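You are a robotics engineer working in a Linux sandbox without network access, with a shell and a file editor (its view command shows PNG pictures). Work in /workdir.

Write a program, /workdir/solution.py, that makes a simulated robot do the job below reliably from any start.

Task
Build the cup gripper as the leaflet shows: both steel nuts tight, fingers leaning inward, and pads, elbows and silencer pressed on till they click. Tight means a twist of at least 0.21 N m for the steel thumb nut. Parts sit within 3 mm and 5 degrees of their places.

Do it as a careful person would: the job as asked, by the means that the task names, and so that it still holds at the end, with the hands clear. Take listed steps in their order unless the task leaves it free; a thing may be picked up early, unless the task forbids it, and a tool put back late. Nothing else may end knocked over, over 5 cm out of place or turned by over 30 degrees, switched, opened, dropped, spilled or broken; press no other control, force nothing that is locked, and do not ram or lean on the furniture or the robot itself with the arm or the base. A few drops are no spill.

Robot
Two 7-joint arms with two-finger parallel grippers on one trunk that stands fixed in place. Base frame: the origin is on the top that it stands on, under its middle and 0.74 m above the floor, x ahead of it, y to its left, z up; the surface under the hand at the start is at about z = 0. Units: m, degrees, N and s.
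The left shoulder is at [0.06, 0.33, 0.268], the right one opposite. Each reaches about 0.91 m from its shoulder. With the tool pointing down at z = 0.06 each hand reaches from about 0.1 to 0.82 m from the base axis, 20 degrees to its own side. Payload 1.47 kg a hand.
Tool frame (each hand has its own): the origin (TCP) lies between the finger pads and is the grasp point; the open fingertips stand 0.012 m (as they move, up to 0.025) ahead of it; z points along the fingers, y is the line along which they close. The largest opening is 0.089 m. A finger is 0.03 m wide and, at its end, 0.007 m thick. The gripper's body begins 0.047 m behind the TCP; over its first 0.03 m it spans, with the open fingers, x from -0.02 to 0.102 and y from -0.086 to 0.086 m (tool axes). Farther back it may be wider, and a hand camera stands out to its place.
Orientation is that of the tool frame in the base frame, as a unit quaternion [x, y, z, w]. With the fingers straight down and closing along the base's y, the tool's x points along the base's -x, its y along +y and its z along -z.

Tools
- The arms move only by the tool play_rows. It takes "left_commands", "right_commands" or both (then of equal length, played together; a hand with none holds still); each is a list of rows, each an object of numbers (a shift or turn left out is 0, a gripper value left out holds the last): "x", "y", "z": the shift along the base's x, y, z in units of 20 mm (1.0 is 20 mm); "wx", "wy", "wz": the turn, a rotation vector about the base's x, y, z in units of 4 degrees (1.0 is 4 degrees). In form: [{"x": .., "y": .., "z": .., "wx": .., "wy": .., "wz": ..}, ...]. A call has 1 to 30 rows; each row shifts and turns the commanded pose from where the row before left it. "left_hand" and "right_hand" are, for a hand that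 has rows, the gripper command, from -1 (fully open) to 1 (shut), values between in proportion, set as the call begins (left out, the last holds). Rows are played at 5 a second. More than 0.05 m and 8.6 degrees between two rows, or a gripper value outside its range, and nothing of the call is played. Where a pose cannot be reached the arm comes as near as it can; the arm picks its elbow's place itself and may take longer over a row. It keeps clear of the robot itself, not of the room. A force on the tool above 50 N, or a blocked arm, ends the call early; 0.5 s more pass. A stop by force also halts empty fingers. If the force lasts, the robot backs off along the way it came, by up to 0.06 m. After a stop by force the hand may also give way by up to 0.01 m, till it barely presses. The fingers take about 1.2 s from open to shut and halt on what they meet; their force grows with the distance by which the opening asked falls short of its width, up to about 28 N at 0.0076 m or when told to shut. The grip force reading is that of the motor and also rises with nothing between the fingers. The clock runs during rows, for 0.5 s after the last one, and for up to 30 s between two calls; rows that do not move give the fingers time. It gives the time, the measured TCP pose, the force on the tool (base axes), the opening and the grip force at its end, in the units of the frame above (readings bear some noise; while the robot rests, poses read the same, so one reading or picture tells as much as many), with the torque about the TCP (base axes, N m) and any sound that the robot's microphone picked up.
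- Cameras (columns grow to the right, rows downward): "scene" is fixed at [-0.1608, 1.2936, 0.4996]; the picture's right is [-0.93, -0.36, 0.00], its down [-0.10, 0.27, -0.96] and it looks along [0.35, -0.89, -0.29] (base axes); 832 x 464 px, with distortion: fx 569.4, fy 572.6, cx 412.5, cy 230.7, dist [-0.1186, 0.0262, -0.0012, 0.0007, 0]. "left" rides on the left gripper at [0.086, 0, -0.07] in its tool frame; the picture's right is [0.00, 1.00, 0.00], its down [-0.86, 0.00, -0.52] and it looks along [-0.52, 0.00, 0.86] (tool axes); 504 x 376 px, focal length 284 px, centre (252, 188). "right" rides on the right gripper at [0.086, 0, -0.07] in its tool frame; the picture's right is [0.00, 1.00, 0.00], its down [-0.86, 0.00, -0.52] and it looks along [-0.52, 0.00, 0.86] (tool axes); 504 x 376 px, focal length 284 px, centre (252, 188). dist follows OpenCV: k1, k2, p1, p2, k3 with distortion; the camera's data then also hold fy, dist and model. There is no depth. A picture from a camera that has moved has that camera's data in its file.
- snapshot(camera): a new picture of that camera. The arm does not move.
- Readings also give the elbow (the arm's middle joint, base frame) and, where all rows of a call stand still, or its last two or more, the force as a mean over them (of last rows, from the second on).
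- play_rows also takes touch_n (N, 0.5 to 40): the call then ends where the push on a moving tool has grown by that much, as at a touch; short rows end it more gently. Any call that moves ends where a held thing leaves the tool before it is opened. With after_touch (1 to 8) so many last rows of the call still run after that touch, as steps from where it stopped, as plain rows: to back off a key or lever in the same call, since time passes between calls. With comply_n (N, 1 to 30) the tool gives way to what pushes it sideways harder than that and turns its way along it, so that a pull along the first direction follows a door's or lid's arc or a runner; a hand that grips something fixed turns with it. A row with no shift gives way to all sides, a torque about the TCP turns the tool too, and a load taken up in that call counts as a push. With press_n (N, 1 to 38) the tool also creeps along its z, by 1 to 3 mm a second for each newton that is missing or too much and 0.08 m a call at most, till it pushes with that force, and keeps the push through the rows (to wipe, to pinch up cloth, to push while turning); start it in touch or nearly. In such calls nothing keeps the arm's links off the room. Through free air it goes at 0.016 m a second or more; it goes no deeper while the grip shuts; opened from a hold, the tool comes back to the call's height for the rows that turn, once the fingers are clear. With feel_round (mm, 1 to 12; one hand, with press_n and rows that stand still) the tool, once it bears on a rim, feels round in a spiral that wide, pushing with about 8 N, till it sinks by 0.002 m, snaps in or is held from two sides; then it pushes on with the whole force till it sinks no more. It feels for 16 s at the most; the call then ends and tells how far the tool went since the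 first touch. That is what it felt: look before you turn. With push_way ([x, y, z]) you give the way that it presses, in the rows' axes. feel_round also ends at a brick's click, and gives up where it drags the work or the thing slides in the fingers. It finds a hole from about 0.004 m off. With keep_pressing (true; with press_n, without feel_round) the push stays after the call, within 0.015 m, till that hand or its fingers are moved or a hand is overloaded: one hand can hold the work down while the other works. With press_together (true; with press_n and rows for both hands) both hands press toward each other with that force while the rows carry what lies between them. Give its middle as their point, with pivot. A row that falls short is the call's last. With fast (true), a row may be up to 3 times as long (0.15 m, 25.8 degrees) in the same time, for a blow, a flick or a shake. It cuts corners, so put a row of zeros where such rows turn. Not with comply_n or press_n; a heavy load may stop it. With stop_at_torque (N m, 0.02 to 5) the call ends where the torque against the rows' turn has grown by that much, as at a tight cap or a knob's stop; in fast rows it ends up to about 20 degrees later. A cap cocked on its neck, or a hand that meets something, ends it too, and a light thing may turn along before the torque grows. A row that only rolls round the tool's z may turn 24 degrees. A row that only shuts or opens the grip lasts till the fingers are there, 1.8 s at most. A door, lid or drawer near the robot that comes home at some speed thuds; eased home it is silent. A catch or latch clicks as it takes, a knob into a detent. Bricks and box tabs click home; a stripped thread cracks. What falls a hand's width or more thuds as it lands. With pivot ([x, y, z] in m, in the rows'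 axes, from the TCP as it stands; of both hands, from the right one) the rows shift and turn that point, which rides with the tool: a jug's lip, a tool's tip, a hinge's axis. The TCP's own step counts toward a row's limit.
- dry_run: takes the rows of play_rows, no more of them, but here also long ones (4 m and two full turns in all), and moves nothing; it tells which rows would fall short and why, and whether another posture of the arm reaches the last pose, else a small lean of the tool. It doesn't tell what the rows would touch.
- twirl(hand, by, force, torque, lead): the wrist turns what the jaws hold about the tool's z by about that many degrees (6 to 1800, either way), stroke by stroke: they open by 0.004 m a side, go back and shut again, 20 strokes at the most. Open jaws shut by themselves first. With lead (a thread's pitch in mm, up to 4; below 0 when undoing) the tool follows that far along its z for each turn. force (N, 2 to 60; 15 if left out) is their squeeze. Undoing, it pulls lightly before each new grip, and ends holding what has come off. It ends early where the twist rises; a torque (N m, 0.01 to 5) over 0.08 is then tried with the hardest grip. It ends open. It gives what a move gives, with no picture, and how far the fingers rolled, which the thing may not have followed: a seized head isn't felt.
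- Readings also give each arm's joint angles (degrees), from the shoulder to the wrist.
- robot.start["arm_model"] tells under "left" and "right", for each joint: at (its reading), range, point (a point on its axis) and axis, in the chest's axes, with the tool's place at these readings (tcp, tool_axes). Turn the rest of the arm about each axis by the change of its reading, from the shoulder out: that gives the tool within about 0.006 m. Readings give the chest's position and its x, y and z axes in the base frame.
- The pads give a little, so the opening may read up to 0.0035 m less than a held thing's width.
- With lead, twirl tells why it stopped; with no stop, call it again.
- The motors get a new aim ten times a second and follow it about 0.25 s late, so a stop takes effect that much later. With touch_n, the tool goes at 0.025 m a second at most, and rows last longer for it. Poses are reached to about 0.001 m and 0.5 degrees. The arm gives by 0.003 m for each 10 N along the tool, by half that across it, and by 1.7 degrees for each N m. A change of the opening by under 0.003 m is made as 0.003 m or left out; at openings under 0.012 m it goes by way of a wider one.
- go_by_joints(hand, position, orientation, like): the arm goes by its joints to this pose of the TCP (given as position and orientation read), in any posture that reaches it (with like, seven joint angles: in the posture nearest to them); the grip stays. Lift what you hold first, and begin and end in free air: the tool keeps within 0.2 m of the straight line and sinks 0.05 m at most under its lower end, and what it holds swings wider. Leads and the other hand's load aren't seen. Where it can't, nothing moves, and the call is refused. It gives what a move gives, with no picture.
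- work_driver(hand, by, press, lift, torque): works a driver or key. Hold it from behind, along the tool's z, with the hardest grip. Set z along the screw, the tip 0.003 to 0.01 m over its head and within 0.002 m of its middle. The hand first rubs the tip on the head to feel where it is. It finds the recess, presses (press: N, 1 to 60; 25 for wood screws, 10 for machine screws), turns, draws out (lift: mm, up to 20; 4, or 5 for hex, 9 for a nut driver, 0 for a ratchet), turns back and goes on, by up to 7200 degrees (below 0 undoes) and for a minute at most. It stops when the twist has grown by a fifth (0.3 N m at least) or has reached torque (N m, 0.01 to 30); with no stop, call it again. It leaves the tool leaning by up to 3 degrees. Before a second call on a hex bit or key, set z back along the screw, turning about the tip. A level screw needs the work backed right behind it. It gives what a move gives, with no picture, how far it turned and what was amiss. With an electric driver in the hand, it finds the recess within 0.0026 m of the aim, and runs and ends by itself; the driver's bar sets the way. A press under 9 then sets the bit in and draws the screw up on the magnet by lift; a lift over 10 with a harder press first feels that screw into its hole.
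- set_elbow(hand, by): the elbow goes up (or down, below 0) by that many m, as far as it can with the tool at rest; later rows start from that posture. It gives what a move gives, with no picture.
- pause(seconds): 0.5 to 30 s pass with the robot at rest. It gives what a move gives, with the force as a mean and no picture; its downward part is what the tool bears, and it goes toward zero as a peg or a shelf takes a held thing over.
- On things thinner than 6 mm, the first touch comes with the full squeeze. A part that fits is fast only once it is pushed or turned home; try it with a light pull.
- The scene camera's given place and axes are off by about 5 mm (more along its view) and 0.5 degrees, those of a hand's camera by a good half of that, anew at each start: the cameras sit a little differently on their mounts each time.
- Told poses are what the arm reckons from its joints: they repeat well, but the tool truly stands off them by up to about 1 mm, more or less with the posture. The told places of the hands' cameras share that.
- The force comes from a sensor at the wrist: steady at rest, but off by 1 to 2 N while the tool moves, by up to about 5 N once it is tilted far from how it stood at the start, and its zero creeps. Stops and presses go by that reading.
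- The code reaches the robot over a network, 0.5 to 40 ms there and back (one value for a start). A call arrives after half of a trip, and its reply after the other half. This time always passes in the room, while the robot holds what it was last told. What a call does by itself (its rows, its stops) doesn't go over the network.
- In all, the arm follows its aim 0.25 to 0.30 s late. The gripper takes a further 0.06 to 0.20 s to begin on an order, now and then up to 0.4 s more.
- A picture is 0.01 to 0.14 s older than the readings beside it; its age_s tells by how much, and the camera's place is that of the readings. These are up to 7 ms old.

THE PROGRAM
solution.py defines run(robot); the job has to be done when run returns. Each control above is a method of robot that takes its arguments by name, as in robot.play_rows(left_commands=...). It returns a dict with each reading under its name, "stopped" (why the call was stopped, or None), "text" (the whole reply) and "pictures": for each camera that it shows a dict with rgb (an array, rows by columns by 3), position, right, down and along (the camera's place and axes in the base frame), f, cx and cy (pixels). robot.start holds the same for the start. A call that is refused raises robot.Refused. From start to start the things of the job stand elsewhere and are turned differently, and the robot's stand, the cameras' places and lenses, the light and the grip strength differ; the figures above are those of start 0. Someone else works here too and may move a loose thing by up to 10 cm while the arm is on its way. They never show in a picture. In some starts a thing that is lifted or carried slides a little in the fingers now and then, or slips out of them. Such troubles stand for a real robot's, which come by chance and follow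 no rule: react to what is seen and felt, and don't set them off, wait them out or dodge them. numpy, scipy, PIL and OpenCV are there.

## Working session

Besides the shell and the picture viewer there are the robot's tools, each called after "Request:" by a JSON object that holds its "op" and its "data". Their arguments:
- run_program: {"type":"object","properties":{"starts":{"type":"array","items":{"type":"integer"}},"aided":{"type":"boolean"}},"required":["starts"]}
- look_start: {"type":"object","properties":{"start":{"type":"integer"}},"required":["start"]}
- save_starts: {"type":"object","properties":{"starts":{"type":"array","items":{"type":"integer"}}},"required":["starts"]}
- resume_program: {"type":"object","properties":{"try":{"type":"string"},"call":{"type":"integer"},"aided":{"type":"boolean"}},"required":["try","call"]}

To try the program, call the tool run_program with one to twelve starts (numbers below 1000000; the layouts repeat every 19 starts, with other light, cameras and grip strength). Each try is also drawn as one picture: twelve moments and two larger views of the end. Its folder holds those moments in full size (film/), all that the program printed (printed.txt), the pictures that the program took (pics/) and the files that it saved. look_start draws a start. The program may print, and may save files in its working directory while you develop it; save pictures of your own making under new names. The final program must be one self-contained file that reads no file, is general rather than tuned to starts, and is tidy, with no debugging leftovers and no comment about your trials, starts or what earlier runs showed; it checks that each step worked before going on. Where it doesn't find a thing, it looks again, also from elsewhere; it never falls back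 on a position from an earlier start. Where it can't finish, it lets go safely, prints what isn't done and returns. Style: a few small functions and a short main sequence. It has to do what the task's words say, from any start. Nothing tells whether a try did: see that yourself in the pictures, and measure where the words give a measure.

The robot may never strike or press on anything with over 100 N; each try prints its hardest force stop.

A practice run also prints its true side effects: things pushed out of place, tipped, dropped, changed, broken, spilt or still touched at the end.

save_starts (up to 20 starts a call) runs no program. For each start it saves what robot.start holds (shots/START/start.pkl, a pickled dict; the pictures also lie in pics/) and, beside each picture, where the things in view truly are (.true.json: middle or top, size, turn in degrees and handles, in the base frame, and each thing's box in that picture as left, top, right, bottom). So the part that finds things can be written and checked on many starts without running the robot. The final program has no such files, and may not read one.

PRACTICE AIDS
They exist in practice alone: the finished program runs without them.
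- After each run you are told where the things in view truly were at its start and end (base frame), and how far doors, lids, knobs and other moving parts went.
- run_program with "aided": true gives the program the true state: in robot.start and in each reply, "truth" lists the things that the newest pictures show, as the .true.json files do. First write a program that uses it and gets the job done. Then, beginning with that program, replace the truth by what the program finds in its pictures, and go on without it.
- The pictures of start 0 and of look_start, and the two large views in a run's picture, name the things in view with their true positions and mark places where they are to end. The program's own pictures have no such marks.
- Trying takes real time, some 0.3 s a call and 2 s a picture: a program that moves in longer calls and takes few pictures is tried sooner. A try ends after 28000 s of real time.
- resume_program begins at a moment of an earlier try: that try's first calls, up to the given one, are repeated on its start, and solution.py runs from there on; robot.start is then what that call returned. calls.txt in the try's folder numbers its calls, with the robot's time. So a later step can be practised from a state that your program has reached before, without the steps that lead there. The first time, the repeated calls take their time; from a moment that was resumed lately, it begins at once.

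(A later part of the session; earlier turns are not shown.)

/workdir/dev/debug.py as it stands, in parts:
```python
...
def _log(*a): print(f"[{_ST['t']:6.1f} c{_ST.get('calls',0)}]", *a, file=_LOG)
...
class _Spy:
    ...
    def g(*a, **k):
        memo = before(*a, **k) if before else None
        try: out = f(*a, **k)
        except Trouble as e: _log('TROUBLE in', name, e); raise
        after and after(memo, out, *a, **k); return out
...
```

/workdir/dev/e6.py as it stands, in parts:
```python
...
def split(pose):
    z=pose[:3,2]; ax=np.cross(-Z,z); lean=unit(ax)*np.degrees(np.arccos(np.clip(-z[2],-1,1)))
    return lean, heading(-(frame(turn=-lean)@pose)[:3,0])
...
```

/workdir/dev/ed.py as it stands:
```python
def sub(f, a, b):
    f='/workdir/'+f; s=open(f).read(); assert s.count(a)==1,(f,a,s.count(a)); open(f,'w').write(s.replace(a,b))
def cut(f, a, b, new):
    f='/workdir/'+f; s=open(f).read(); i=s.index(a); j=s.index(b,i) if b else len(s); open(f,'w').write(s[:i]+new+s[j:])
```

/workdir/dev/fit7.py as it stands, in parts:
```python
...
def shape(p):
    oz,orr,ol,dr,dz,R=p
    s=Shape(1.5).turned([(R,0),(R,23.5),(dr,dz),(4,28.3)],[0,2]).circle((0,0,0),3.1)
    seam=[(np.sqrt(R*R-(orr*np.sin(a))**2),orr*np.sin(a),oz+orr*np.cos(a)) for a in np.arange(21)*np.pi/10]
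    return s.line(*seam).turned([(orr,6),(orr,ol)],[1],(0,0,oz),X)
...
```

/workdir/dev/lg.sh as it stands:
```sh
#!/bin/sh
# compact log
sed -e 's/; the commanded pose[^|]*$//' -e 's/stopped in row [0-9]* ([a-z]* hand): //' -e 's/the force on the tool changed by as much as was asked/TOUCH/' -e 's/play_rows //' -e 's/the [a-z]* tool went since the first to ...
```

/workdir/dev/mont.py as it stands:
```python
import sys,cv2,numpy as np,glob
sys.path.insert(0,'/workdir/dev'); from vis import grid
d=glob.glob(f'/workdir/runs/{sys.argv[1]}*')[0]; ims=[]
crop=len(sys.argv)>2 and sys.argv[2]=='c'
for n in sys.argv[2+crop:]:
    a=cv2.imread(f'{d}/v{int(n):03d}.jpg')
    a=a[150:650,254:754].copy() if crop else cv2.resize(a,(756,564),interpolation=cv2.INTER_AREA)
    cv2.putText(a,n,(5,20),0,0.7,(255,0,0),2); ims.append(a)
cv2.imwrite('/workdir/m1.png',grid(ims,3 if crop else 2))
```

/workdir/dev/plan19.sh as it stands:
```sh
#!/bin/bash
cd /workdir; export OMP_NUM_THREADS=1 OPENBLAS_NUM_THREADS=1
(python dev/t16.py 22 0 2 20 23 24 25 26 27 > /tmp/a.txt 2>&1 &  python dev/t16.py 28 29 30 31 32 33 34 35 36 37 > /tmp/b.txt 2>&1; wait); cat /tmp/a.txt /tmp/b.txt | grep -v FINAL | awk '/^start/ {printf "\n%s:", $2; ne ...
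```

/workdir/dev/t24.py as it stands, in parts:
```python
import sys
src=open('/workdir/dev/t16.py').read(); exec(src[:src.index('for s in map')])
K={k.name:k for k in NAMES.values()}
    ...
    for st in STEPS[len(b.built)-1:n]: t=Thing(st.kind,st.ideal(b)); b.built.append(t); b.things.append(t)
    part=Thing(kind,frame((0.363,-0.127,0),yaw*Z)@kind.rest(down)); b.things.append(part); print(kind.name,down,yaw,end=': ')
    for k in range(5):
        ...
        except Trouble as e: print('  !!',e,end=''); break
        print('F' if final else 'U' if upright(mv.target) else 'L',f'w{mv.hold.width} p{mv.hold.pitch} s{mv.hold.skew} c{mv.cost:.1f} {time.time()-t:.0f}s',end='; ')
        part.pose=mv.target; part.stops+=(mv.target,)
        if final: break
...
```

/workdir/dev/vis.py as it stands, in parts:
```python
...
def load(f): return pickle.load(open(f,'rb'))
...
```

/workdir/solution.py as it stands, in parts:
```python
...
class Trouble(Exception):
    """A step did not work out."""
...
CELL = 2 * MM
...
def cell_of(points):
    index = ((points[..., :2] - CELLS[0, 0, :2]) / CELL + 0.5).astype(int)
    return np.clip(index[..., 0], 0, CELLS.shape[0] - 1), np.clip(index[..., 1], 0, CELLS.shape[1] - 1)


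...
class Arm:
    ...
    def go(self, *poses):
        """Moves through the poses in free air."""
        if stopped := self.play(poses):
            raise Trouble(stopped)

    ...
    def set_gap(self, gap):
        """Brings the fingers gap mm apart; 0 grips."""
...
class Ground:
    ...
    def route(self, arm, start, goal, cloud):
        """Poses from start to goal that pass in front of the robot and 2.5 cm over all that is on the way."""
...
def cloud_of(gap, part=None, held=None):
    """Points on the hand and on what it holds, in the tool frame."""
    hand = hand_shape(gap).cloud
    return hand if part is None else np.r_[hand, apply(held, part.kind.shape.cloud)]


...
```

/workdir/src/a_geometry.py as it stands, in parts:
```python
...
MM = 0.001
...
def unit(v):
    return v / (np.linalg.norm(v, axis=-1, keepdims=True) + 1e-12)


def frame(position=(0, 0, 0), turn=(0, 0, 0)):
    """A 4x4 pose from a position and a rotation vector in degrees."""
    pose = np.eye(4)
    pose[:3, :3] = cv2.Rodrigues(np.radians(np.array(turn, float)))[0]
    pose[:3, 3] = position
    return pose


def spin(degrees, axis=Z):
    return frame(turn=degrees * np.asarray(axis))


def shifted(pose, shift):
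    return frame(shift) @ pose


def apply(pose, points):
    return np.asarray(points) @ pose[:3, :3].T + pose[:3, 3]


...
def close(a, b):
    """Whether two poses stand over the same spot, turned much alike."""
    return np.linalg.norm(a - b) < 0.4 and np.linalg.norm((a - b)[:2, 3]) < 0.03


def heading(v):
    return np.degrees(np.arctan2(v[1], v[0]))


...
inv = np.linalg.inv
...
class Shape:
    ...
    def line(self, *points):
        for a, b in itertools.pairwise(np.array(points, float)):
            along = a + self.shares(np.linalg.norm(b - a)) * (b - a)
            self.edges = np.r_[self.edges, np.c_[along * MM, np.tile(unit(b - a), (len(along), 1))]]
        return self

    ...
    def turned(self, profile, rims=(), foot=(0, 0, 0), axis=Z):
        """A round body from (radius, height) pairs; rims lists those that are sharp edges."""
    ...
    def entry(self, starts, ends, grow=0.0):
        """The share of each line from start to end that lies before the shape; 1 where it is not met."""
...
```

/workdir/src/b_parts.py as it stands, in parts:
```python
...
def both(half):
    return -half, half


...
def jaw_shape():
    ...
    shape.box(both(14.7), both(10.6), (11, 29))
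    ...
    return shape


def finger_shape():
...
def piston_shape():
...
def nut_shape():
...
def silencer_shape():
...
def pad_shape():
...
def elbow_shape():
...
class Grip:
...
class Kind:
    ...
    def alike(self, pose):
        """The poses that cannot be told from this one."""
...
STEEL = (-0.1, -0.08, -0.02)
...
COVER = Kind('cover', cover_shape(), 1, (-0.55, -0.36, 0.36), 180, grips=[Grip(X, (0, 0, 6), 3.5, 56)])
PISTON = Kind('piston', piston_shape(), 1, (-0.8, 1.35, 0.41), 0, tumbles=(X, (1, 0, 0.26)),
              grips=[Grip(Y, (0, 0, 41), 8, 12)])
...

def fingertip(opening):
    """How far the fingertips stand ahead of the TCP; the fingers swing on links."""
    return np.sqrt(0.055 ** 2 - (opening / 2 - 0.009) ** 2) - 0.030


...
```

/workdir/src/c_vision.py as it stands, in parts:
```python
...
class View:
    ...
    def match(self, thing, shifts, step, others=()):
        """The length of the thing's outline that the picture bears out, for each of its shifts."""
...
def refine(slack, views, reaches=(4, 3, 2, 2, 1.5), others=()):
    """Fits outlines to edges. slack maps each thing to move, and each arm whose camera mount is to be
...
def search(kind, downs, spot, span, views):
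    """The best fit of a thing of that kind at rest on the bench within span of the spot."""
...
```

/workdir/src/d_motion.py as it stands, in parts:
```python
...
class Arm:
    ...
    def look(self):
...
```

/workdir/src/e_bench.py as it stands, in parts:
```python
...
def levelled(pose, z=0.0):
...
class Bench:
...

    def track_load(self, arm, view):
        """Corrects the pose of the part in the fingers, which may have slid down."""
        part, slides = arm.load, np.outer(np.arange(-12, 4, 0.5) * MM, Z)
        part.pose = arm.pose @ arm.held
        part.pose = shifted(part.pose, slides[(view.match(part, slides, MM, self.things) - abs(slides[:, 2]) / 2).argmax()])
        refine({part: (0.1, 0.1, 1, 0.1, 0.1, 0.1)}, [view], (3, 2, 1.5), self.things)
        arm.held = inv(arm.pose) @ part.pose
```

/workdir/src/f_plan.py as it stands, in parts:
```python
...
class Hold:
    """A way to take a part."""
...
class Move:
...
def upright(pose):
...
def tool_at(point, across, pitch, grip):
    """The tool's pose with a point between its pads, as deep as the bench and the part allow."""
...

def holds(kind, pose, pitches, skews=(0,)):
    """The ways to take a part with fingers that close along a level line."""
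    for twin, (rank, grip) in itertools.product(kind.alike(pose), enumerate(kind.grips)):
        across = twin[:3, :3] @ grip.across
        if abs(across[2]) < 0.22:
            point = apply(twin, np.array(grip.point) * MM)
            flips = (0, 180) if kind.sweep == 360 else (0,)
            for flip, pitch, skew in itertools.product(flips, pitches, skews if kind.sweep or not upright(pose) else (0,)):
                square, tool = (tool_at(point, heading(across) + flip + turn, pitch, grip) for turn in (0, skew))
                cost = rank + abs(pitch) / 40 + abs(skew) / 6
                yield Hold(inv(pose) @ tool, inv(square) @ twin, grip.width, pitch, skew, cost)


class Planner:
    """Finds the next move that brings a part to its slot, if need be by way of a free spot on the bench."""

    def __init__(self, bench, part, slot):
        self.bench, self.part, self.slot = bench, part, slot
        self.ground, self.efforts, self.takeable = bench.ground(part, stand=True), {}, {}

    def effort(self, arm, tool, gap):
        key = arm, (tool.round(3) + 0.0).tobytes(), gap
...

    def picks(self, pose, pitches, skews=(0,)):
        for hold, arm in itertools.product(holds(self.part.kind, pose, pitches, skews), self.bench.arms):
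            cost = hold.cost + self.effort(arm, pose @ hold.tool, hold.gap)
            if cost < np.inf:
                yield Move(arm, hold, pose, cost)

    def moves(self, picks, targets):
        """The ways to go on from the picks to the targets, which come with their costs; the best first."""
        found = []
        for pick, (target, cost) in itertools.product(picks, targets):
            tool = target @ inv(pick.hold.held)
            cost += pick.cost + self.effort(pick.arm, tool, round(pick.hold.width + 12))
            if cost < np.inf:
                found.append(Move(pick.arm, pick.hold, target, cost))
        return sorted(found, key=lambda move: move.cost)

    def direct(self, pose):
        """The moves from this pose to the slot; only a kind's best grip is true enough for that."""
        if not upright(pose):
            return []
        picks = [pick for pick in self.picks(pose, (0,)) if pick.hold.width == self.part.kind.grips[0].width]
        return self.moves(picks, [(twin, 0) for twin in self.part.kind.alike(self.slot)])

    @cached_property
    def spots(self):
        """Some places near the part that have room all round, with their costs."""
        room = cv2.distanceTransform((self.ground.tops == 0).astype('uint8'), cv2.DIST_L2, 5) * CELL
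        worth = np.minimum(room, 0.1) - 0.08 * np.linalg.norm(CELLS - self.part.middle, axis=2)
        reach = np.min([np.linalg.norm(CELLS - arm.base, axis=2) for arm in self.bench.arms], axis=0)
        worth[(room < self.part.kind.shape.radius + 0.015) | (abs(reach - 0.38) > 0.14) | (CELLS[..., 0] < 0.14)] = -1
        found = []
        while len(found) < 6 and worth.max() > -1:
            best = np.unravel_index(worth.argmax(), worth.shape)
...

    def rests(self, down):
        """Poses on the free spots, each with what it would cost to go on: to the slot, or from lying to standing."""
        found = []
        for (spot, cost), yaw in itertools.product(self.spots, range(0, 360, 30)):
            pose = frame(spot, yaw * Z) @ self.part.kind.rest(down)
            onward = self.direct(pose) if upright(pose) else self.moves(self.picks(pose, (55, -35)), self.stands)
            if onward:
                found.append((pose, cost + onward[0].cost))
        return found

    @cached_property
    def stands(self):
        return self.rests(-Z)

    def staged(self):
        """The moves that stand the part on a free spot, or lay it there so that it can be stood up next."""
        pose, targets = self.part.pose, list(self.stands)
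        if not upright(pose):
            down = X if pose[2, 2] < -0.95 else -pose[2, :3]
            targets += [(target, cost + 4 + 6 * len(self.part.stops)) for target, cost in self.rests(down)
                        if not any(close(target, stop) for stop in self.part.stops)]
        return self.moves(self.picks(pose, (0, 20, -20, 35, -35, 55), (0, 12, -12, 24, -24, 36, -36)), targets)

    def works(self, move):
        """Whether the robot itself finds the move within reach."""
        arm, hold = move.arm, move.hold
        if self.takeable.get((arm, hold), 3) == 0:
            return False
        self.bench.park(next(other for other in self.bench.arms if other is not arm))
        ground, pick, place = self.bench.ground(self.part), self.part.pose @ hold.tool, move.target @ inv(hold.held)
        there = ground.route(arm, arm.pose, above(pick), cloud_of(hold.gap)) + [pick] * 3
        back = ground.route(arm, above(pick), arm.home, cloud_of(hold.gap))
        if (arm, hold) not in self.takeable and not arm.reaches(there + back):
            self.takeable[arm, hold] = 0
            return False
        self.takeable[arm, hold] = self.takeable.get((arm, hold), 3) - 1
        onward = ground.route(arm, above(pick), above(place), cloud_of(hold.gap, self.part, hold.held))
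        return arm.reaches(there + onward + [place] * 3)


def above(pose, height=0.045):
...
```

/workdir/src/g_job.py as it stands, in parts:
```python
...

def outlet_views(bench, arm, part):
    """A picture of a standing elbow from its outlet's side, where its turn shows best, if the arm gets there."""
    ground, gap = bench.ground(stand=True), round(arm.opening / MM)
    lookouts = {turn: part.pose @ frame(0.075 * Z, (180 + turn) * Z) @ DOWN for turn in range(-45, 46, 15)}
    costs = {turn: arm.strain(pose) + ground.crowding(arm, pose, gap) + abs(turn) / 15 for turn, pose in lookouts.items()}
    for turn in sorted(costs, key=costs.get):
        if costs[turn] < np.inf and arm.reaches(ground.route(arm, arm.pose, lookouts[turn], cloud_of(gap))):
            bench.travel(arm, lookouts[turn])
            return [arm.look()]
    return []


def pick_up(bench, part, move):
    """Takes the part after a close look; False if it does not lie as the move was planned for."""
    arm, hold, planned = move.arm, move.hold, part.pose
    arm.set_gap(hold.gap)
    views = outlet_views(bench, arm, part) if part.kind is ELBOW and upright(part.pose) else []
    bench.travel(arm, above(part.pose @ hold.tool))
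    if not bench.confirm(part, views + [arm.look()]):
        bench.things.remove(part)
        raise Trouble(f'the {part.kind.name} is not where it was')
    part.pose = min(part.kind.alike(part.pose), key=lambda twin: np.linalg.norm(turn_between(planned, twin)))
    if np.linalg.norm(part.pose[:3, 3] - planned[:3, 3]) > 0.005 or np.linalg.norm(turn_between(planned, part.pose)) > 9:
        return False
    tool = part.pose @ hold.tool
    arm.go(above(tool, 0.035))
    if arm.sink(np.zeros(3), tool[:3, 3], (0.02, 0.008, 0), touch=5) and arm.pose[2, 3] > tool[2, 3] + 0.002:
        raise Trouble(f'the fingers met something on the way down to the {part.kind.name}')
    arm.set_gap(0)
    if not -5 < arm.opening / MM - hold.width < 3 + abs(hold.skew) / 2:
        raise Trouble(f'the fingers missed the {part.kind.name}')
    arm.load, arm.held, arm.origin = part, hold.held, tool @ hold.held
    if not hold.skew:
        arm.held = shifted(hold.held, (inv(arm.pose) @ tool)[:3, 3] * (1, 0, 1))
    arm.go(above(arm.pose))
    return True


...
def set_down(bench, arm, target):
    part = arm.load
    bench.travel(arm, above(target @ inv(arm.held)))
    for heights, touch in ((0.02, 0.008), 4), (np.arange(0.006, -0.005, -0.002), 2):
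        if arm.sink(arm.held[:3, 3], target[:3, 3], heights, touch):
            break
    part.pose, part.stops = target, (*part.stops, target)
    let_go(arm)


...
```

```bash
cd /workdir && export OMP_NUM_THREADS=1 OPENBLAS_NUM_THREADS=1 && cp -r src /tmp/src_022 && python - <<'E'
exec(open('/workdir/dev/ed.py').read())
f='src/b_parts.py'
cut(f,"PISTON = Kind(","def fingertip",'''PISTON = Kind('piston', piston_shape(), 1, (-0.8, 1.35, 0.41), 0, tumbles=((1, 0, 0.27),), grips=[Grip(Y, (0, 0, 41), 8, 12)])
JAW = Kind('jaw', jaw_shape(), 2, STEEL, 360, tumbles=((0, 1, 0.24), (0, -1, 0.24), (-1, 0, 0.54), (1, 0, 0.83)),
           grips=[Grip(Y, (0, 0, 22), 7, 22), Grip(X, (0, 0, 35), 20, 30), Grip(Y, (0, 0, 16), 12, 30)])
NUT = Kind('nut', nut_shape(), 2, STEEL, 0, tumbles=(Z, X, (1, 0, -0.59)),
           grips=[Grip(Y, (0, 0, 23), 13, 30), Grip(Y, (-2, 0, 13), 6, 30)])
SILENCER = Kind('silencer', silencer_shape(), 1, (0.25, -0.06, -0.01), 0, downs=(X,), tumbles=(-Z, Z),
                grips=[Grip(Y, (0, 0, 22), 8, 20), Grip(Y, (0, 0, 8), 10, 20)])
ELBOW = Kind('elbow', elbow_shape(), 2, (-0.33, -1.1, -0.03), 360, downs=((0.19, 1, 0), (0.19, -1, 0)), tumbles=(-Z,),
             grips=[Grip(Y, (0, 0, 16), 8, 16), Grip(X, (4, 0, 19.5), 11.5, 25), Grip(Z, (0, 0, 14), 8, 28)])
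FINGER = Kind('finger', finger_shape(), 2, STEEL, 360, tumbles=(Y, -Y, (1, 0, -0.06), (-1, 0, 0.34)),
              grips=[Grip(Y, (6, 0, 46), 8, 22), Grip(X, (10.2, 0, 54), 4, 16), Grip(X, (7, 0, 52), 10, 22)])
PAD = Kind('pad', pad_shape(), 2, (-0.5, 1.42, 0.1), 0, tumbles=(X, Z),
           grips=[Grip(Y, (0, 0, 24), 16, 22), Grip(Y, (0, 0, 4), 10, 22)])


''')
f='src/f_plan.py'
cut(f,"def holds(","class Planner",'''def fouls(kind, held, width):
    """Whether a finger would meet the part anywhere but on the faces that it grips."""
    tips = np.array([(x, y, 0) for x in range(-15, 16, 5) for y in both(width / 2 + 1.5)]) * MM + fingertip(width * MM) * Z
    return kind.shape.entry(apply(inv(held), tips), apply(inv(held), tips - 0.04 * Z)).min() < 1


def holds(kind, pose, grips, pitches, skews):
    """The ways to take a part with fingers that close along a level line."""
    twins = kind.alike(pose) if abs(pose[2, 2]) > 0.95 else [pose]
    turns = [(0, 0)] if len(twins) > 1 else list(itertools.product((0, 180), skews))
    for twin, (rank, grip) in itertools.product(twins, enumerate(grips)):
        across, point = twin[:3, :3] @ grip.across, apply(twin, np.array(grip.point) * MM)
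        if abs(across[2]) < 0.22 and point[2] > 0.005:
            for pitch, (flip, skew) in itertools.product(pitches, turns):
                square, tool = (tool_at(point, heading(across) + flip + turn, pitch, grip) for turn in (0, skew))
                if not fouls(kind, inv(square) @ twin, grip.width):
                    cost = rank + abs(pitch) / 40 + abs(skew) / 6
                    yield Hold(inv(pose) @ tool, inv(square) @ twin, grip.width, pitch, skew, cost)


''')
cut(f,"    def picks(","    def moves",'''    def picks(self, pose, pitches, skews=(0,), grips=None):
        kind = self.part.kind
        for hold, arm in itertools.product(holds(kind, pose, grips or kind.grips, pitches, skews), self.bench.arms):
            cost = hold.cost + self.effort(arm, pose @ hold.tool, hold.gap)
            if cost < np.inf:
                yield Move(arm, hold, pose, cost)

''')
cut(f,"        if not upright(pose):\n            return []","    @cached_property\n    def spots",'''        picks = self.picks(pose, (0,), grips=self.part.kind.grips[:1]) if upright(pose) else []
        return self.moves(picks, [(twin, 0) for twin in self.part.kind.alike(self.slot)])

''')
cut(f,"    def rests(","    def works",'''    def rests(self, down):
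        """Poses on the free spots, each with what it would cost to go on: to the slot, or from lying to standing."""
        found = []
        for (spot, cost), yaw in itertools.product(self.spots, range(0, 360, 30)):
            pose = frame(spot, yaw * Z) @ self.part.kind.rest(down)
            onward = self.direct(pose) if upright(pose) else self.moves(self.picks(pose, (55, -35)), self.rightings(down))
            if onward:
                found.append((pose, cost + onward[0].cost))
        return found

    @cached_property
    def stands(self):
        return self.rests(-Z)

    def rightings(self, down):
        """The stands; for a part that lies head down also those that a quarter turn reaches, to settle from."""
        down, rest = unit(np.array(down, float)), self.part.kind.rest
        if not 0.1 < down[2] < 0.95:
            return self.stands
        lean = inv(rest(-Z)) @ rest(down[2] * down - Z)
        return self.stands + [(pose @ lean, cost + 3) for pose, cost in self.stands]

    def staged(self):
        """The moves that stand the part on a free spot, or lay it there so that it can be stood up next."""
        pose, down = self.part.pose, -self.part.pose[2, :3]
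        targets = list(self.rightings(down))
        if not upright(pose):
            targets += [(target, cost + 4 + 6 * len(self.part.stops)) for target, cost in self.rests(X if down[2] > 0.95 else down)
                        if not any(close(target, stop) for stop in self.part.stops)]
        return self.moves(self.picks(pose, (0, 20, -20, 35, -35, 55), (0, 12, -12, 24, -24, 36, -36)), targets)

''')
f='src/g_job.py'
cut(f,"def outlet_views","def pick_up","")
sub(f,"""    views = outlet_views(bench, arm, part) if part.kind is ELBOW and upright(part.pose) else []
""","")
sub(f,"views + [arm.look()]","[arm.look()]")
f='src/e_bench.py'
s=open('/workdir/'+f).read(); i=s.index("    def track_load")
open('/workdir/'+f,'w').write(s[:i]+'''    def track_load(self, arm, view):
        """Corrects the pose of the part in the fingers: it may have slid down, and an elbow may have turned."""
        part, slides, tries = arm.load, np.outer(np.arange(-12, 4, 0.5) * MM, Z), []
        play = 16 if part.kind is ELBOW else 0.1
        for yaw in np.arange(-play, play, 2):
            part.pose = arm.pose @ arm.held @ spin(yaw)
            matches = view.match(part, slides, MM, self.things) - abs(slides[:, 2]) / 2
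            tries.append((matches.max(), shifted(part.pose, slides[matches.argmax()])))
        part.pose = max(tries, key=lambda fit: fit[0])[1]
        refine({part: (0.1, 0.1, 1, 0.1, 0.1, play)}, [view], (3, 2, 1.5, 1.5), self.things)
        arm.held = inv(arm.pose) @ part.pose
''')
E
python - <<'E'
s=open('/workdir/dev/t24.py').read()
s=s.replace("""        print('F' if final""","""        h=mv.hold; tip=fingertip(h.width*MM); g=np.array([(x,0,tip/MM-z) for x in np.arange(-14,14.1,1) for z in np.arange(0.5,35,1)])*MM
        y=(1-part.kind.shape.entry(apply(inv(h.held),g+0.03*Y),apply(inv(h.held),g))); c=g[y>y.max()-0.3/30]/MM
        print(f'[patch {np.ptp(c[:,0]):.0f}x{np.ptp(c[:,2]):.0f} n{len(c)} half {y.max()*30:.1f}]',end=' ')
        print(f'tilt{np.degrees(np.arccos(mv.target[2,2])):.0f}','F' if final""").replace("part.pose=mv.target;","part.pose=levelled(mv.target) if mv.target[2,2]>0.6 else mv.target;")
s=s.replace("print(kind.name,down,yaw","print(kind.name,np.array(down),yaw")
open('/workdir/dev/t24.py','w').write(s)
E
(python dev/t24.py nut piston pad silencer > /tmp/a.txt 2>&1 & python dev/t24.py jaw finger > /tmp/b.txt 2>&1; wait); cat /tmp/a.txt /tmp/b.txt | sed 's/\[patch [^]]*\] tilt0 F.*/F/'
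```

```text
nut [0. 0. 1.] 0: [patch 7x4 n19 half 14.7] tilt90 L w30 p55 s0 c8.1 3s; [patch 11x8 n38 half 14.7] tilt0 U w30 p-35 s0 c1.4 4s; F
nut [0. 0. 1.] 100: [patch 7x4 n19 half 14.7] tilt90 L w30 p55 s0 c8.1 3s; [patch 11x8 n38 half 14.7] tilt0 U w30 p-35 s0 c1.4 4s; F
nut [1. 0. 0.] 0: [patch 11x3 n48 half 14.6] tilt90 L w30 p0 s0 c5.1 4s; [patch 11x8 n38 half 14.7] tilt0 U w30 p-35 s0 c1.1 4s; F
nut [1. 0. 0.] 100: [patch 11x8 n38 half 14.7] tilt0 U w30 p-35 s0 c1.2 4s; F
nut [ 1.    0.   -0.59] 0: [patch 11x8 n37 half 14.7] tilt0 U w30 p0 s0 c0.0 4s; F
nut [ 1.    0.   -0.59] 100: [patch 11x8 n37 half 14.7] tilt0 U w30 p0 s0 c0.3 4s; F
piston [1.   0.   0.27] 0: [patch 18x7 n23 half 5.7] tilt105 L w12 p0 s0 c5.8 2s; [patch 8x6 n26 half 5.5] tilt0 U w12 p55 s0 c1.7 2s; F
piston [1.   0.   0.27] 100: [patch 8x6 n26 half 5.5] tilt0 U w12 p55 s0 c2.6 2s; F
pad [1. 0. 0.] 0: [patch 14x2 n45 half 10.8] tilt90 L w22 p0 s0 c6.1 4s; [patch 12x7 n39 half 10.8] tilt0 U w22 p-35 s0 c2.1 3s; F
pad [1. 0. 0.] 100: [patch 12x7 n39 half 10.8] tilt0 U w22 p-35 s0 c2.4 4s; F
pad [0. 0. 1.] 0:   !! no arm can carry the pad
pad [0. 0. 1.] 100:   !! no arm can carry the pad
silencer [-0. -0. -1.] 0: F
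silencer [-0. -0. -1.] 100: F
silencer [0. 0. 1.] 0:   !! no arm can carry the silencer
silencer [0. 0. 1.] 100:   !! no arm can carry the silencer
silencer [1. 0. 0.] 0: [patch 22x3 n90 half 9.9] tilt90 L w20 p0 s0 c8.1 4s; [patch 14x9 n47 half 10.0] tilt0 U w20 p-35 s0 c4.0 4s; F
silencer [1. 0. 0.] 100: [patch 14x9 n47 half 10.0] tilt0 U w20 p-35 s0 c4.2 4s; F
jaw [0.   1.   0.24] 0: [patch 19x9 n107 half 14.7] tilt13 U w30 p55 s0 c5.7 2s; F
jaw [0.   1.   0.24] 100: [patch 10x21 n186 half 14.7] tilt103 L w30 p0 s0 c10.6 2s; [patch 19x9 n107 half 14.7] tilt13 U w30 p55 s0 c5.5 1s; F
jaw [ 0.   -1.    0.24] 0: [patch 10x21 n186 half 14.7] tilt103 L w30 p0 s0 c11.0 2s; [patch 19x9 n107 half 14.7] tilt13 U w30 p55 s0 c5.7 1s; F
jaw [ 0.   -1.    0.24] 100: [patch 10x21 n186 half 14.7] tilt103 L w30 p0 s0 c10.8 2s; [patch 19x9 n107 half 14.7] tilt13 U w30 p55 s0 c5.7 1s; F
jaw [-1.    0.    0.54] 0: [patch 14x34 n383 half 15.0] tilt28 L w30 p-35 s0 c6.4 3s; F
jaw [-1.    0.    0.54] 100: [patch 14x34 n383 half 15.0] tilt28 L w30 p-35 s0 c6.6 3s; F
jaw [1.   0.   0.83] 0: [patch 26x31 n344 half 15.0] tilt130 L w30 p0 s0 c12.1 3s; [patch 13x34 n387 half 15.0] tilt40 L w30 p-35 s0 c6.0 3s; F
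jaw [1.   0.   0.83] 100: [patch 13x34 n387 half 15.0] tilt40 L w30 p-35 s0 c6.2 3s; F
finger [0. 1. 0.] 0: [patch 1x0 n2 half 9.7] tilt0 U w16 p55 s0 c2.7 1s; F
finger [0. 1. 0.] 100: [patch 0x19 n20 half 10.2] tilt90 L w22 p0 s0 c8.8 1s; [patch 1x0 n2 half 9.7] tilt0 U w16 p55 s0 c2.7 1s; F
finger [-0. -1. -0.] 0: [patch 16x9 n104 half 7.9] tilt0 U w16 p55 s12 c7.5 1s; F
finger [-0. -1. -0.] 100: [patch 0x19 n20 half 10.2] tilt90 L w22 p0 s0 c8.6 1s; [patch 16x9 n104 half 7.9] tilt0 U w16 p55 s0 c2.6 1s; F
finger [ 1.    0.   -0.06] 0: [patch 28x13 n232 half 10.9] tilt0 U w22 p35 s0 c1.7 2s; F
finger [ 1.    0.   -0.06] 100: [patch 28x12 n300 half 10.9] tilt0 U w22 p-20 s0 c0.9 2s; F
finger [-1.    0.    0.34] 0: [patch 28x16 n455 half 10.9] tilt19 L w22 p-20 s0 c4.7 2s; F
finger [-1.    0.    0.34] 100: [patch 28x17 n387 half 10.9] tilt0 U w22 p-35 s0 c3.5 2s; F
```

```bash
cd /workdir && export OMP_NUM_THREADS=1 OPENBLAS_NUM_THREADS=1 && python - <<'E'
exec(open('/workdir/dev/ed.py').read())
f='src/b_parts.py'
sub(f,"Grip(Y, (0, 0, 8), 10, 20)","Grip(Y, (-8, 0, 14), 10, 20)")
sub(f,"Grip(Y, (0, 0, 4), 10, 22)","Grip(Y, (-7, 0, 12), 10, 22)")
sub(f,"Grip(X, (10.2, 0, 54), 4, 16), Grip(X, (7, 0, 52), 10, 22)]","Grip(X, (9.7, 0, 54), 4, 17)]")
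sub('src/f_plan.py',"if len(twins) > 1 else","if len(twins) > 2 else")
sub('src/g_job.py',"    part.pose, part.stops = target, (*part.stops, target)","    part.pose, part.stops = levelled(target) if target[2, 2] > 0.6 else target, (*part.stops, target)")
E
cat > dev/drop.py <<'E'

# ---- forced drops (development only)
_engage0, _dropped = engage, []
def engage(bench, arm, step, target):
    if step.kind is not COVER and step not in _dropped:
        _dropped.append(step)
        way = bench.ground(arm.load).route(arm, arm.pose, above(target @ inv(arm.held), 0.06), cloud_of(round(arm.opening / MM), arm.load, arm.held))
        ground = bench.ground(arm.load); room = cv2.distanceTransform((ground.tops == 0).astype('uint8'), cv2.DIST_L2, 5) * CELL
        ok = [i for i in range(len(way) - 3) if room[cell_of(way[i + 2][:3, 3])] > 0.03]
        i = ok[len(ok) // 2] if ok else 0
        arm.go(*way[:i + 1]); _log('DROP', step.name, (arm.pose @ arm.held)[:3, 3] * 1000)
        arm.play(way[i + 1:i + 4] if ok else [], **{arm.side + '_hand': float(1 - 2 * (arm.opening / MM + 6) / 88.8)}); arm.set_gap(0)
        raise Trouble('forced drop')
    return _engage0(bench, arm, step, target)
E
cat > build.sh <<'E'
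#!/bin/sh
# ./build.sh dev [extra] -> with instrumentation
cd /workdir; cat src/*.py > solution.py; [ "$1" = dev ] && cat dev/debug.py >> solution.py; [ -n "$2" ] && cat dev/$2.py >> solution.py; python -m py_compile solution.py; wc -l solution.py
E
(python dev/t24.py pad > /tmp/a.txt 2>&1 & python dev/t24.py silencer finger > /tmp/b.txt 2>&1; wait); cat /tmp/a.txt /tmp/b.txt | sed 's/\[patch [^]]*\] tilt0 F.*/F/'; dev/plan19.sh; ./build.sh dev drop
```

```text
pad [1. 0. 0.] 0: [patch 14x2 n45 half 10.8] tilt90 L w22 p0 s0 c6.1 4s; [patch 12x7 n39 half 10.8] tilt0 U w22 p-35 s0 c2.1 4s; F
pad [1. 0. 0.] 100: [patch 12x7 n39 half 10.8] tilt0 U w22 p-35 s0 c2.4 4s; F
pad [0. 0. 1.] 0: [patch 12x7 n36 half 10.8] tilt90 L w22 p55 s0 c9.3 3s; [patch 12x7 n39 half 10.8] tilt0 U w22 p-35 s0 c2.2 4s; F
pad [0. 0. 1.] 100: [patch 12x7 n36 half 10.8] tilt90 L w22 p55 s0 c9.2 3s; [patch 12x7 n39 half 10.8] tilt0 U w22 p-35 s0 c2.2 4s; F
silencer [-0. -0. -1.] 0: F
silencer [-0. -0. -1.] 100: F
silencer [0. 0. 1.] 0: [patch 11x7 n38 half 10.0] tilt90 L w20 p55 s0 c11.1 4s; [patch 14x9 n47 half 10.0] tilt0 U w20 p-35 s0 c4.2 4s; F
silencer [0. 0. 1.] 100: [patch 11x7 n38 half 10.0] tilt90 L w20 p55 s0 c11.1 4s; [patch 14x9 n47 half 10.0] tilt0 U w20 p-35 s0 c4.4 4s; F
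silencer [1. 0. 0.] 0: [patch 22x3 n90 half 9.9] tilt90 L w20 p0 s0 c8.1 4s; [patch 14x9 n47 half 10.0] tilt0 U w20 p-35 s0 c4.0 4s; F
silencer [1. 0. 0.] 100: [patch 14x9 n47 half 10.0] tilt0 U w20 p-35 s0 c4.2 4s; F
finger [0. 1. 0.] 0: [patch 1x0 n2 half 9.2] tilt0 U w17 p55 s0 c2.7 1s; F
finger [0. 1. 0.] 100: [patch 1x0 n2 half 9.2] tilt0 U w17 p55 s12 c13.0 1s; F
finger [-0. -1. -0.] 0: [patch 16x9 n104 half 8.4] tilt0 U w17 p55 s12 c7.6 1s; F
finger [-0. -1. -0.] 100:   !! no arm can carry the finger
finger [ 1.    0.   -0.06] 0: [patch 28x13 n232 half 10.9] tilt0 U w22 p35 s0 c1.7 2s; F
finger [ 1.    0.   -0.06] 100: [patch 28x12 n300 half 10.9] tilt0 U w22 p-20 s0 c0.9 2s; F
finger [-1.    0.    0.34] 0: [patch 28x16 n455 half 10.9] tilt19 L w22 p-20 s0 c4.7 3s; F
finger [-1.    0.    0.34] 100: [patch 28x17 n387 half 10.9] tilt0 U w22 p-35 s0 c3.5 3s; F

22: nut U6.0 ; silencer U7.1 ; elbow U6.1 ; elbow L12.6 ; elbow U5.8 ;
0: silencer L9.9 ; silencer U5.0 ; elbow L12.3 ; elbow U5.8 ; elbow L13.4 ; elbow U5.8 ;
2: nut U1.3 ; silencer U7.2 ; elbow U8.0 ; elbow U10.5 ;
20: silencer U7.2 ; elbow L12.9 ; elbow U5.7 ; elbow L15.4 ; elbow U5.6 ; pad U6.3 ;
23: jaw U1.3 ; jaw U2.5 ; silencer U7.7 ; elbow L11.3 ; elbow U5.9 ; elbow L18.4 ; elbow U6.0 ;
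24: silencer U7.5 ; elbow L11.7 ; elbow U5.4 ; elbow L12.3 ; elbow U5.6 ;
25: silencer U9.9 ; elbow L11.5 ; elbow U5.7 ; elbow L15.5 ; elbow U5.8 ;
26: jaw U3.5 ; silencer L12.0 ; silencer U4.0 ; elbow U5.8 ; elbow L10.9 ; elbow U5.5 ;
27: silencer L9.7 ; silencer U4.4 ; elbow U8.6 ; elbow L11.4 ; elbow U6.1 ;
28: silencer U7.1 ; elbow L11.3 ; elbow U5.6 ; elbow L15.1 ; elbow U5.6 ;
29: silencer L17.4 ; silencer U4.1 ; elbow L12.0 ; elbow U5.9 ; elbow L13.2 ; elbow U5.8 ; finger U1.4 ; finger U4.7 ;
30: jaw U4.1 ; jaw U6.6 ; silencer U4.4 ; elbow U9.3 ; elbow L11.3 ; elbow U5.6 ;
31: silencer U4.8 ; elbow U9.0 ; elbow L11.0 ; elbow U5.7 ;
32: silencer U4.2 ; elbow U7.1 ; elbow U18.3 ; finger U13.4 ;
33: silencer L10.9 ; silencer U4.1 ; elbow U6.5 ; elbow L10.9 ; elbow U5.5 ;
34: silencer L8.3 ; silencer U4.2 ; elbow U6.9 ; elbow U10.8 ;
35: jaw U4.2 ; jaw U4.5 ; silencer L21.4 ; silencer U4.1 ; elbow U9.1 ; elbow L11.9 ; elbow U6.1 ;
36: silencer L9.3 ; silencer U4.4 ; elbow L11.5 ; elbow U5.7 ; elbow L19.7 ; elbow U5.6 ; pad U9.1 ;
37: silencer L8.5 ; silencer U4.2 ; elbow L12.0 ; elbow U5.5 ; elbow U13.1 ;1570 solution.py
```

```bash
cd /workdir && export OMP_NUM_THREADS=1 OPENBLAS_NUM_THREADS=1 && python - <<'E'
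exec(open('/workdir/dev/ed.py').read())
sub('src/b_parts.py',"Grip(X, (9.7, 0, 54), 4, 17)]","Grip(X, (9.7, 0, 54), 4, 17), Grip(X, (0, 0, 4), 8, 30)]")
E
python dev/t24.py finger | sed 's/\[patch [^]]*\] tilt0 F.*/F/' | head -4; ./build.sh dev drop
```

```text
finger [0. 1. 0.] 0: [patch 1x0 n2 half 9.2] tilt0 U w17 p55 s0 c2.7 2s; F
finger [0. 1. 0.] 100: [patch 15x17 n211 half 15.0] tilt90 L w30 p20 s0 c9.2 2s; [patch 1x0 n2 half 9.2] tilt0 U w17 p55 s0 c2.7 2s; F
finger [-0. -1. -0.] 0: [patch 16x9 n104 half 8.4] tilt0 U w17 p55 s12 c7.6 2s; F
finger [-0. -1. -0.] 100: [patch 10x18 n209 half 15.0] tilt90 L w30 p0 s0 c8.6 2s; [patch 16x9 n104 half 8.4] tilt0 U w17 p55 s0 c2.6 2s; F
1570 solution.py
```

Request:
{"op": "run_program", "data": {"starts": [34,24], "aided": true}}

```text
start 34: the program ran to its end; ended at 3086 s after 1512 calls; force stops 0; side effects: none; picture: runs/023_start34/film.png
truly, at the start (base frame, m): wedge piston middle [0.374, 0.3, 0.024], turned 42.0 degrees; sliding jaw middle [0.349, -0.366, 0.021], turned 55.0 degrees; cup finger middle [0.488, -0.229, 0.038], turned -3.0 degrees; sliding jaw middle [0.17, -0.161, 0.021], turned -57.0 degrees; cup finger middle [0.556, -0.288, 0.038], turned -135.0 degrees; guide cover middle [0.441, 0.01, 0.006], turned -85.0 degrees; finger pad middle [0.359, -0.303, 0.013], turned 168.0 degrees; finger pad middle [0.413, -0.187, 0.013], turned -40.0 degrees; steel thumb nut middle [0.027, -0.132, 0.011], turned -93.0 degrees; air elbow middle [0.28, 0.225, 0.007], turned 7.0 degrees; steel thumb nut middle [0.193, -0.251, 0.011], turned 84.0 degrees; air elbow middle [0.371, 0.017, 0.007], turned -106.0 degrees; air silencer middle [0.362, 0.197, 0.01], turned -2.0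 degrees; gripper leaflet middle [0.608, 0.066, 0.133], turned -85.0 degrees; cavity half middle [0.342, 0.437, 0.044], turned -90.0 degrees; cavity half middle [0.437, 0.437, 0.044], turned -90.0 degrees
truly, at the end (base frame, m): wedge piston middle [0.307, 0.035, 0.03], turned 104.0 degrees; sliding jaw middle [0.307, -0.005, 0.045], turned -90.0 degrees; cup finger middle [0.488, -0.229, 0.038], turned -3.0 degrees; sliding jaw middle [0.307, 0.077, 0.045], turned 90.0 degrees; cup finger middle [0.556, -0.288, 0.038], turned -135.0 degrees; guide cover middle [0.307, 0.035, 0.042], turned -90.0 degrees; finger pad middle [0.359, -0.303, 0.013], turned 168.0 degrees; finger pad middle [0.413, -0.187, 0.013], turned -40.0 degrees; steel thumb nut middle [0.307, -0.065, 0.058], turned -80.0 degrees; air elbow middle [0.305, -0.092, 0.013], turned 1.0 degrees; steel thumb nut middle [0.307, 0.135, 0.058], turned -173.0 degrees; air elbow middle [0.371, 0.017, 0.007], turned -106.0 degrees; air silencer middle [0.257, 0.035, 0.034], turned -15.0 degrees; core pin middle [0.407, 0.675, 0.072], turned -90.0 degrees; guide bush middle [0.407, 0.625, 0.05], turned -90.0 degrees; cavity half middle [0.342, 0.512, 0.044], turned 90.0 degrees
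piston: forced drop
right jaw: forced drop
left jaw: the jaw is not where it was
left jaw: forced drop
right nut: forced drop
left nut: forced drop
silencer: forced drop
right elbow: forced drop
Not done: right elbow, left elbow, right finger, left finger, right pad, left pad

start 24: the program ran to its end; ended at 1808 s after 741 calls; force stops 0; side effects: none; picture: runs/023_start24/film.png
truly, at the start (base frame, m): wedge piston middle [0.254, 0.405, 0.024], turned -176.0 degrees; sliding jaw middle [0.268, -0.069, 0.021], turned 158.0 degrees; cup finger middle [0.169, 0.137, 0.038], turned 82.0 degrees; sliding jaw middle [0.381, 0.051, 0.021], turned -95.0 degrees; cup finger middle [0.1, 0.099, 0.038], turned 29.0 degrees; guide cover middle [0.454, 0.042, 0.006], turned 87.0 degrees; finger pad middle [0.26, -0.228, 0.013], turned -103.0 degrees; finger pad middle [0.333, -0.13, 0.013], turned 123.0 degrees; steel thumb nut middle [0.105, -0.085, 0.011], turned 144.0 degrees; air elbow middle [0.226, 0.331, 0.007], turned 106.0 degrees; steel thumb nut middle [0.142, -0.199, 0.011], turned -176.0 degrees; air elbow middle [0.27, 0.257, 0.007], turned 72.0 degrees; air silencer middle [0.307, 0.345, 0.01], turned 110.0 degrees; cavity half middle [0.342, 0.487, 0.044], turned -90.0 degrees; cavity half middle [0.437, 0.487, 0.044], turned -90.0 degrees; cavity half middle [0.342, 0.562, 0.044], turned 90.0 degrees
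truly, at the end (base frame, m): 
piston: forced drop
right jaw: forced drop
left jaw: forced drop
cover: the cover does not go on
right nut: forced drop
Not done: right nut, left nut, silencer, right elbow, left elbow, right finger, left finger, right pad, left pad
```

```bash
cd /workdir; cat > dev/drops.py <<'E'
import sys,re,pickle,glob,numpy as np
for run in sys.argv[1:]:
    L=open(f'/workdir/runs/{run}/log.txt').read().split('\n'); n=0
    for i,l in enumerate(L):
        m=re.search(r' v(\d+) ',l)
        if m: n=int(m[1])
        if 'DROP' in l or 'TROUBLE in engage the held' in l or 'left the tool' in l and 'TROUBLE' not in l and 'DROP' not in L[i-1]:
            name=[x for x in L[:i] if '=====' in x][-1].split()[-1]; T={}
            for k in range(n+1,n+19):
                try: d=pickle.load(open(f'/workdir/runs/{run}/v{k:03d}.pkl','rb'))
                except FileNotFoundError: break
                for t in d['truth'] or []:
                    if t['name'].endswith(name): T[tuple(round(x*1000) for x in t['centre'])]=t.get('tilt')
            print(run,f'v{n}',l[:70],T)
E
python dev/drops.py 023_start34 023_start24; dev/lg.sh 023 24 260 | awk '/===== cover/,0' | grep -v "housing 0.[5-9]" | head -40
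```

```text
023_start34 v19 [ 146.1 c64] DROP piston [376.2 282.7  46.9] {(355, 334, 12): 106}
023_start34 v44 [ 396.6 c211] DROP right jaw [ 215.7 -166.6   44.9] {(349, -366, 21): 0, (186, -183, 13): 103}
023_start34 v88 [ 801.7 c425] DROP left jaw [ 281.  -220.7   49.5] {(307, -5, 45): 0, (277, -217, 21): 0}
023_start34 v113 [1013.0 c551] DROP right nut [ 269.5 -226.1   52.9] {(27, -132, 11): 0, (168, -349, 11): 180}
023_start34 v137 [1451.1 c705] DROP left nut [ 218.  -133.7   45.5] {(307, -65, 58): 0, (180, -149, 11): 180}
023_start34 v163 [1976.3 c911] DROP silencer [387.3 213.1  47. ] {(383, 198, 18): 0}
023_start34 v187 [2228.4 c1061] DROP right elbow [ 305.  -153.4   49.7] {(305, -92, 13): 90, (371, 17, 7): 91}
023_start24 v19 [ 135.2 c63] DROP piston [326.8 301.7  53.2] {(355, 263, 15): 90}
023_start24 v42 [ 338.1 c183] DROP right jaw [380.6  47.4  60.8] {(268, -69, 21): 0, (390, 50, 21): 0}
023_start24 v65 [ 499.9 c281] DROP left jaw [264.1 -67.   61.3] {(270, -67, 21): 0, (307, 44, 45): 0}
023_start24 v153 [1034.3 c603] DROP right nut [169.9 -92.2  44.2] {(212, -85, 11): 180, (142, -199, 11): 0}
[ 645.6 c363] ===== cover
[ 656.2 c368] move cover [454.1 41.9 6.4] left FINAL w56 pitch 0 skew 0 cost 0.0 pick [488.2 -36.2 24.5 -57.3 0. 0. ] place [347.6 -44.7 60.8 -45.1 -0. 0.2] 0s 2 dry
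[ 667.1 c373] v87 confirm cover True 0.44 [-14.4 12.3 -0.2] [-0. 0. 0.3]
[ 667.1 c373] picked False opening 70.0 [ 27 17 10 124 -5 39 -53] elbow
[ 676.6 c378] move cover [439.8 54.2 6.2] right FINAL w56 pitch 0 skew 0 cost 0.0 pick [540.2 45.3 24.4 41.5 0. 0. ] place [483.1 59.3 60.8 30.9 0.2 -0.1] 0s 2 dry
[ 687.8 c383] v88 confirm cover True 0.41 [ 1.2 17.2 -0.2] [0. 0. 0.1]
[ 687.8 c383] picked False opening 70.4 [ 44 25 1 111 0 44 -42] elbow
[ 697.4 c388] move cover [441. 71.4 6.1] left FINAL w56 pitch 0 skew 0 cost 0.0 pick [460.5 -34.2 24.2 -58.9 0. 0. ] place [347.6 -44.8 60.8 -45.1 0. 0.1] 0s 2 dry
[ 707.5 c393] v89 confirm cover True 0.51 [-0.3 -0.5 0.1] [-0.1 0. 0. ]
[ 716.7 c400] picked True opening 56.0 [ 40 13 -6 130 2 37 -60] elbow
[ 719.5 c402] v90 load 0.21 [-0. -0. 5.7] [ 0. -0. 0.1]
[ 719.5 c402] seat [306.9 84.7 35.9] parent 0.68
[ 722.0 c404] {'touch_n': 4} pos [307.1 83.9 111.5] F [-0.2, -0.8, -2.5] open 0.056 | TOUCH
[ 722.0 c405] v91 load 0.13 [-0.1 -0. 8.6] [ 0. -0. 0.1]
[ 722.0 c405] is_on False [ 0.2 -1. 37. ]
[ 723.7 c406] {'press_n': 9} pos [307.4 83.7 105.7] F [0.3, 0.5, 2.5] open 0.056 | 
[ 723.7 c407] v92 load 0.15 [ 0. 0. -0.9] [0. 0. 0.1]
[ 723.7 c407] is_on False [ 0.6 -1.6 32.1]
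[ 725.4 c408] {'press_n': 9} pos [307.4 83.9 102.1] F [0.4, 0.8, 2.2] open 0.056 | 
[ 725.4 c409] v93 load 0.13 [ 0.1 0. -3.1] [ 0. -0. 0.1]
[ 725.4 c409] is_on False [ 0.6 -1.4 31.6]
[ 727.2 c410] {'press_n': 9} pos [307.3 83.8 98.2] F [0.7, 0.9, 2.2] open 0.056 | 
[ 727.2 c411] v94 load 0.14 [ 0.1 -0. -3.6] [ 0. -0. 0.1]
[ 727.2 c411] is_on False [ 0.5 -1.5 31.3]
[ 728.9 c412] {'press_n': 9} pos [307.5 84.2 93.5] F [0.1, 0.5, 2.0] open 0.056 | 
[ 728.9 c413] v95 load 0.17 [ 0.1 -0. -3.6] [ 0. -0. 0.1]
[ 728.9 c413] is_on False [ 0.7 -1.2 30.2]
[ 730.6 c414] {'press_n': 9} pos [307.3 84. 89.3] F [0.2, 0.7, 2.0] open 0.056 | 
[ 730.6 c415] v96 load 0.29 [ 0.1 -0. -3. ] [-0. -0. 0.1]
[ 730.6 c415] is_on False [ 0.5 -1.4 29.1]
[ 732.3 c416] {'press_n': 9} pos [307.5 83.7 85.8] F [-0.4, 1.3, 2.4] open 0.056 | 
[ 732.3 c417] v97 load 0.22 [ 0. -0. -2.] [-0. 0. 0.]
[ 732.3 c417] is_on False [ 0.7 -1.7 27.6]
[ 734.0 c418] {'press_n': 9} pos [307.2 83.6 81.6] F [0.4, 0.7, 2.2] open 0.056 | 
[ 734.0 c419] v98 load 0.25 [-0. -0. -0.7] [ 0. -0. 0.1]
[ 734.0 c419] is_on False [ 0.4 -1.7 24.1]
[ 735.7 c420] {'press_n': 9} pos [307.5 83.2 78.1] F [-0.6, 1.4, 4.8] open 0.056 | 
[ 735.7 c421] v99 load 0.25 [ 0. -0. -1.7] [-0. 0. 0.1]
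[ 735.7 c421] is_on False [ 0.8 -2.1 22.2]
[ 737.4 c422] {'press_n': 9} pos [307.4 83.2 78.1] F [0.4, 1.2, 5.4] open 0.056 | 
```

```bash
cd /workdir && python - <<'E'
import pickle,numpy as np
np.set_printoptions(precision=1,suppress=True,linewidth=200)
for n in (84,87,88,89,90,91,95,99,101,103,105,110,150,152):
    d=pickle.load(open(f'runs/023_start24/v{n:03d}.pkl','rb'))
    print(n,[(np.array(t['centre'])*1000,t['yaw'],t['tilt']) for t in d['truth'] if 'cover' in t['name']],[p[:3,3]*1000 for k,p,s in d['things'] if k=='cover'], d['tool'][:3,3]*1000)
E
python dev/mont.py 023_start24 87 88 89 90
```

```text
84 [(array([454.,  42.,   6.]), 87.0, 0)] [array([454.2,  41.9,   0.4])] [265.5 -64.7  86.5]
87 [(array([436., -17.,   6.]), 87.0, 0)] [array([439.8,  54.2,   0.3])] [453.5  41.6  69.5]
88 [(array([436., -17.,   6.]), 87.0, 0)] [array([441. ,  71.4,   0.1])] [440.4  54.1  70.7]
89 [(array([436., -17.,   6.]), 87.0, 0)] [array([440.7,  70.9,   0.2])] [440.8  72.1  69.7]
90 [(array([308.,  -1.,  80.]), 90.0, 10)] [array([307.2,  85. ,  85.4])] [307.4  84.8 115.3]
91 [(array([307.,  -2.,  73.]), 90.0, 12)] [array([307.1,  83.7,  73. ])] [307.1  83.9 111.5]
95 [(array([307.,  -4.,  71.]), 90.0, 3)] [array([307.5,  83.5,  66.2])] [307.5  84.2  93.5]
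99 [(array([307.,  -4.,  69.]), 90.0, 6)] [array([307.6,  82.6,  58.2])] [307.5  83.2  78.1]
101 [(array([302.,  -4.,  69.]), 88.0, 6)] [array([305.2,  82.8,  58.5])] [304.9  83.3  78.1]
103 [(array([309.,  -2.,  72.]), 91.0, 8)] [array([307. ,  84.7,  72.2])] [306.9  84.9 103. ]
105 [(array([309.,  -3.,  71.]), 91.0, 2)] [array([307.3,  84.3,  67.9])] [307.   84.9  92.6]
110 [(array([309.,  -2.,  69.]), 91.0, 6)] [array([307.5,  83.9,  55.4])] [307.3  84.5  78. ]
150 [(array([306.,  -2.,  69.]), 90.0, 6)] [array([306.4,  85.4,  40.2])] [306.4  86.5  77.8]
152 [(array([305.,  -4.,  69.]), 91.0, 8)] [array([307. ,  83.9,  35.8])] [302.6  85.5 119. ]
```

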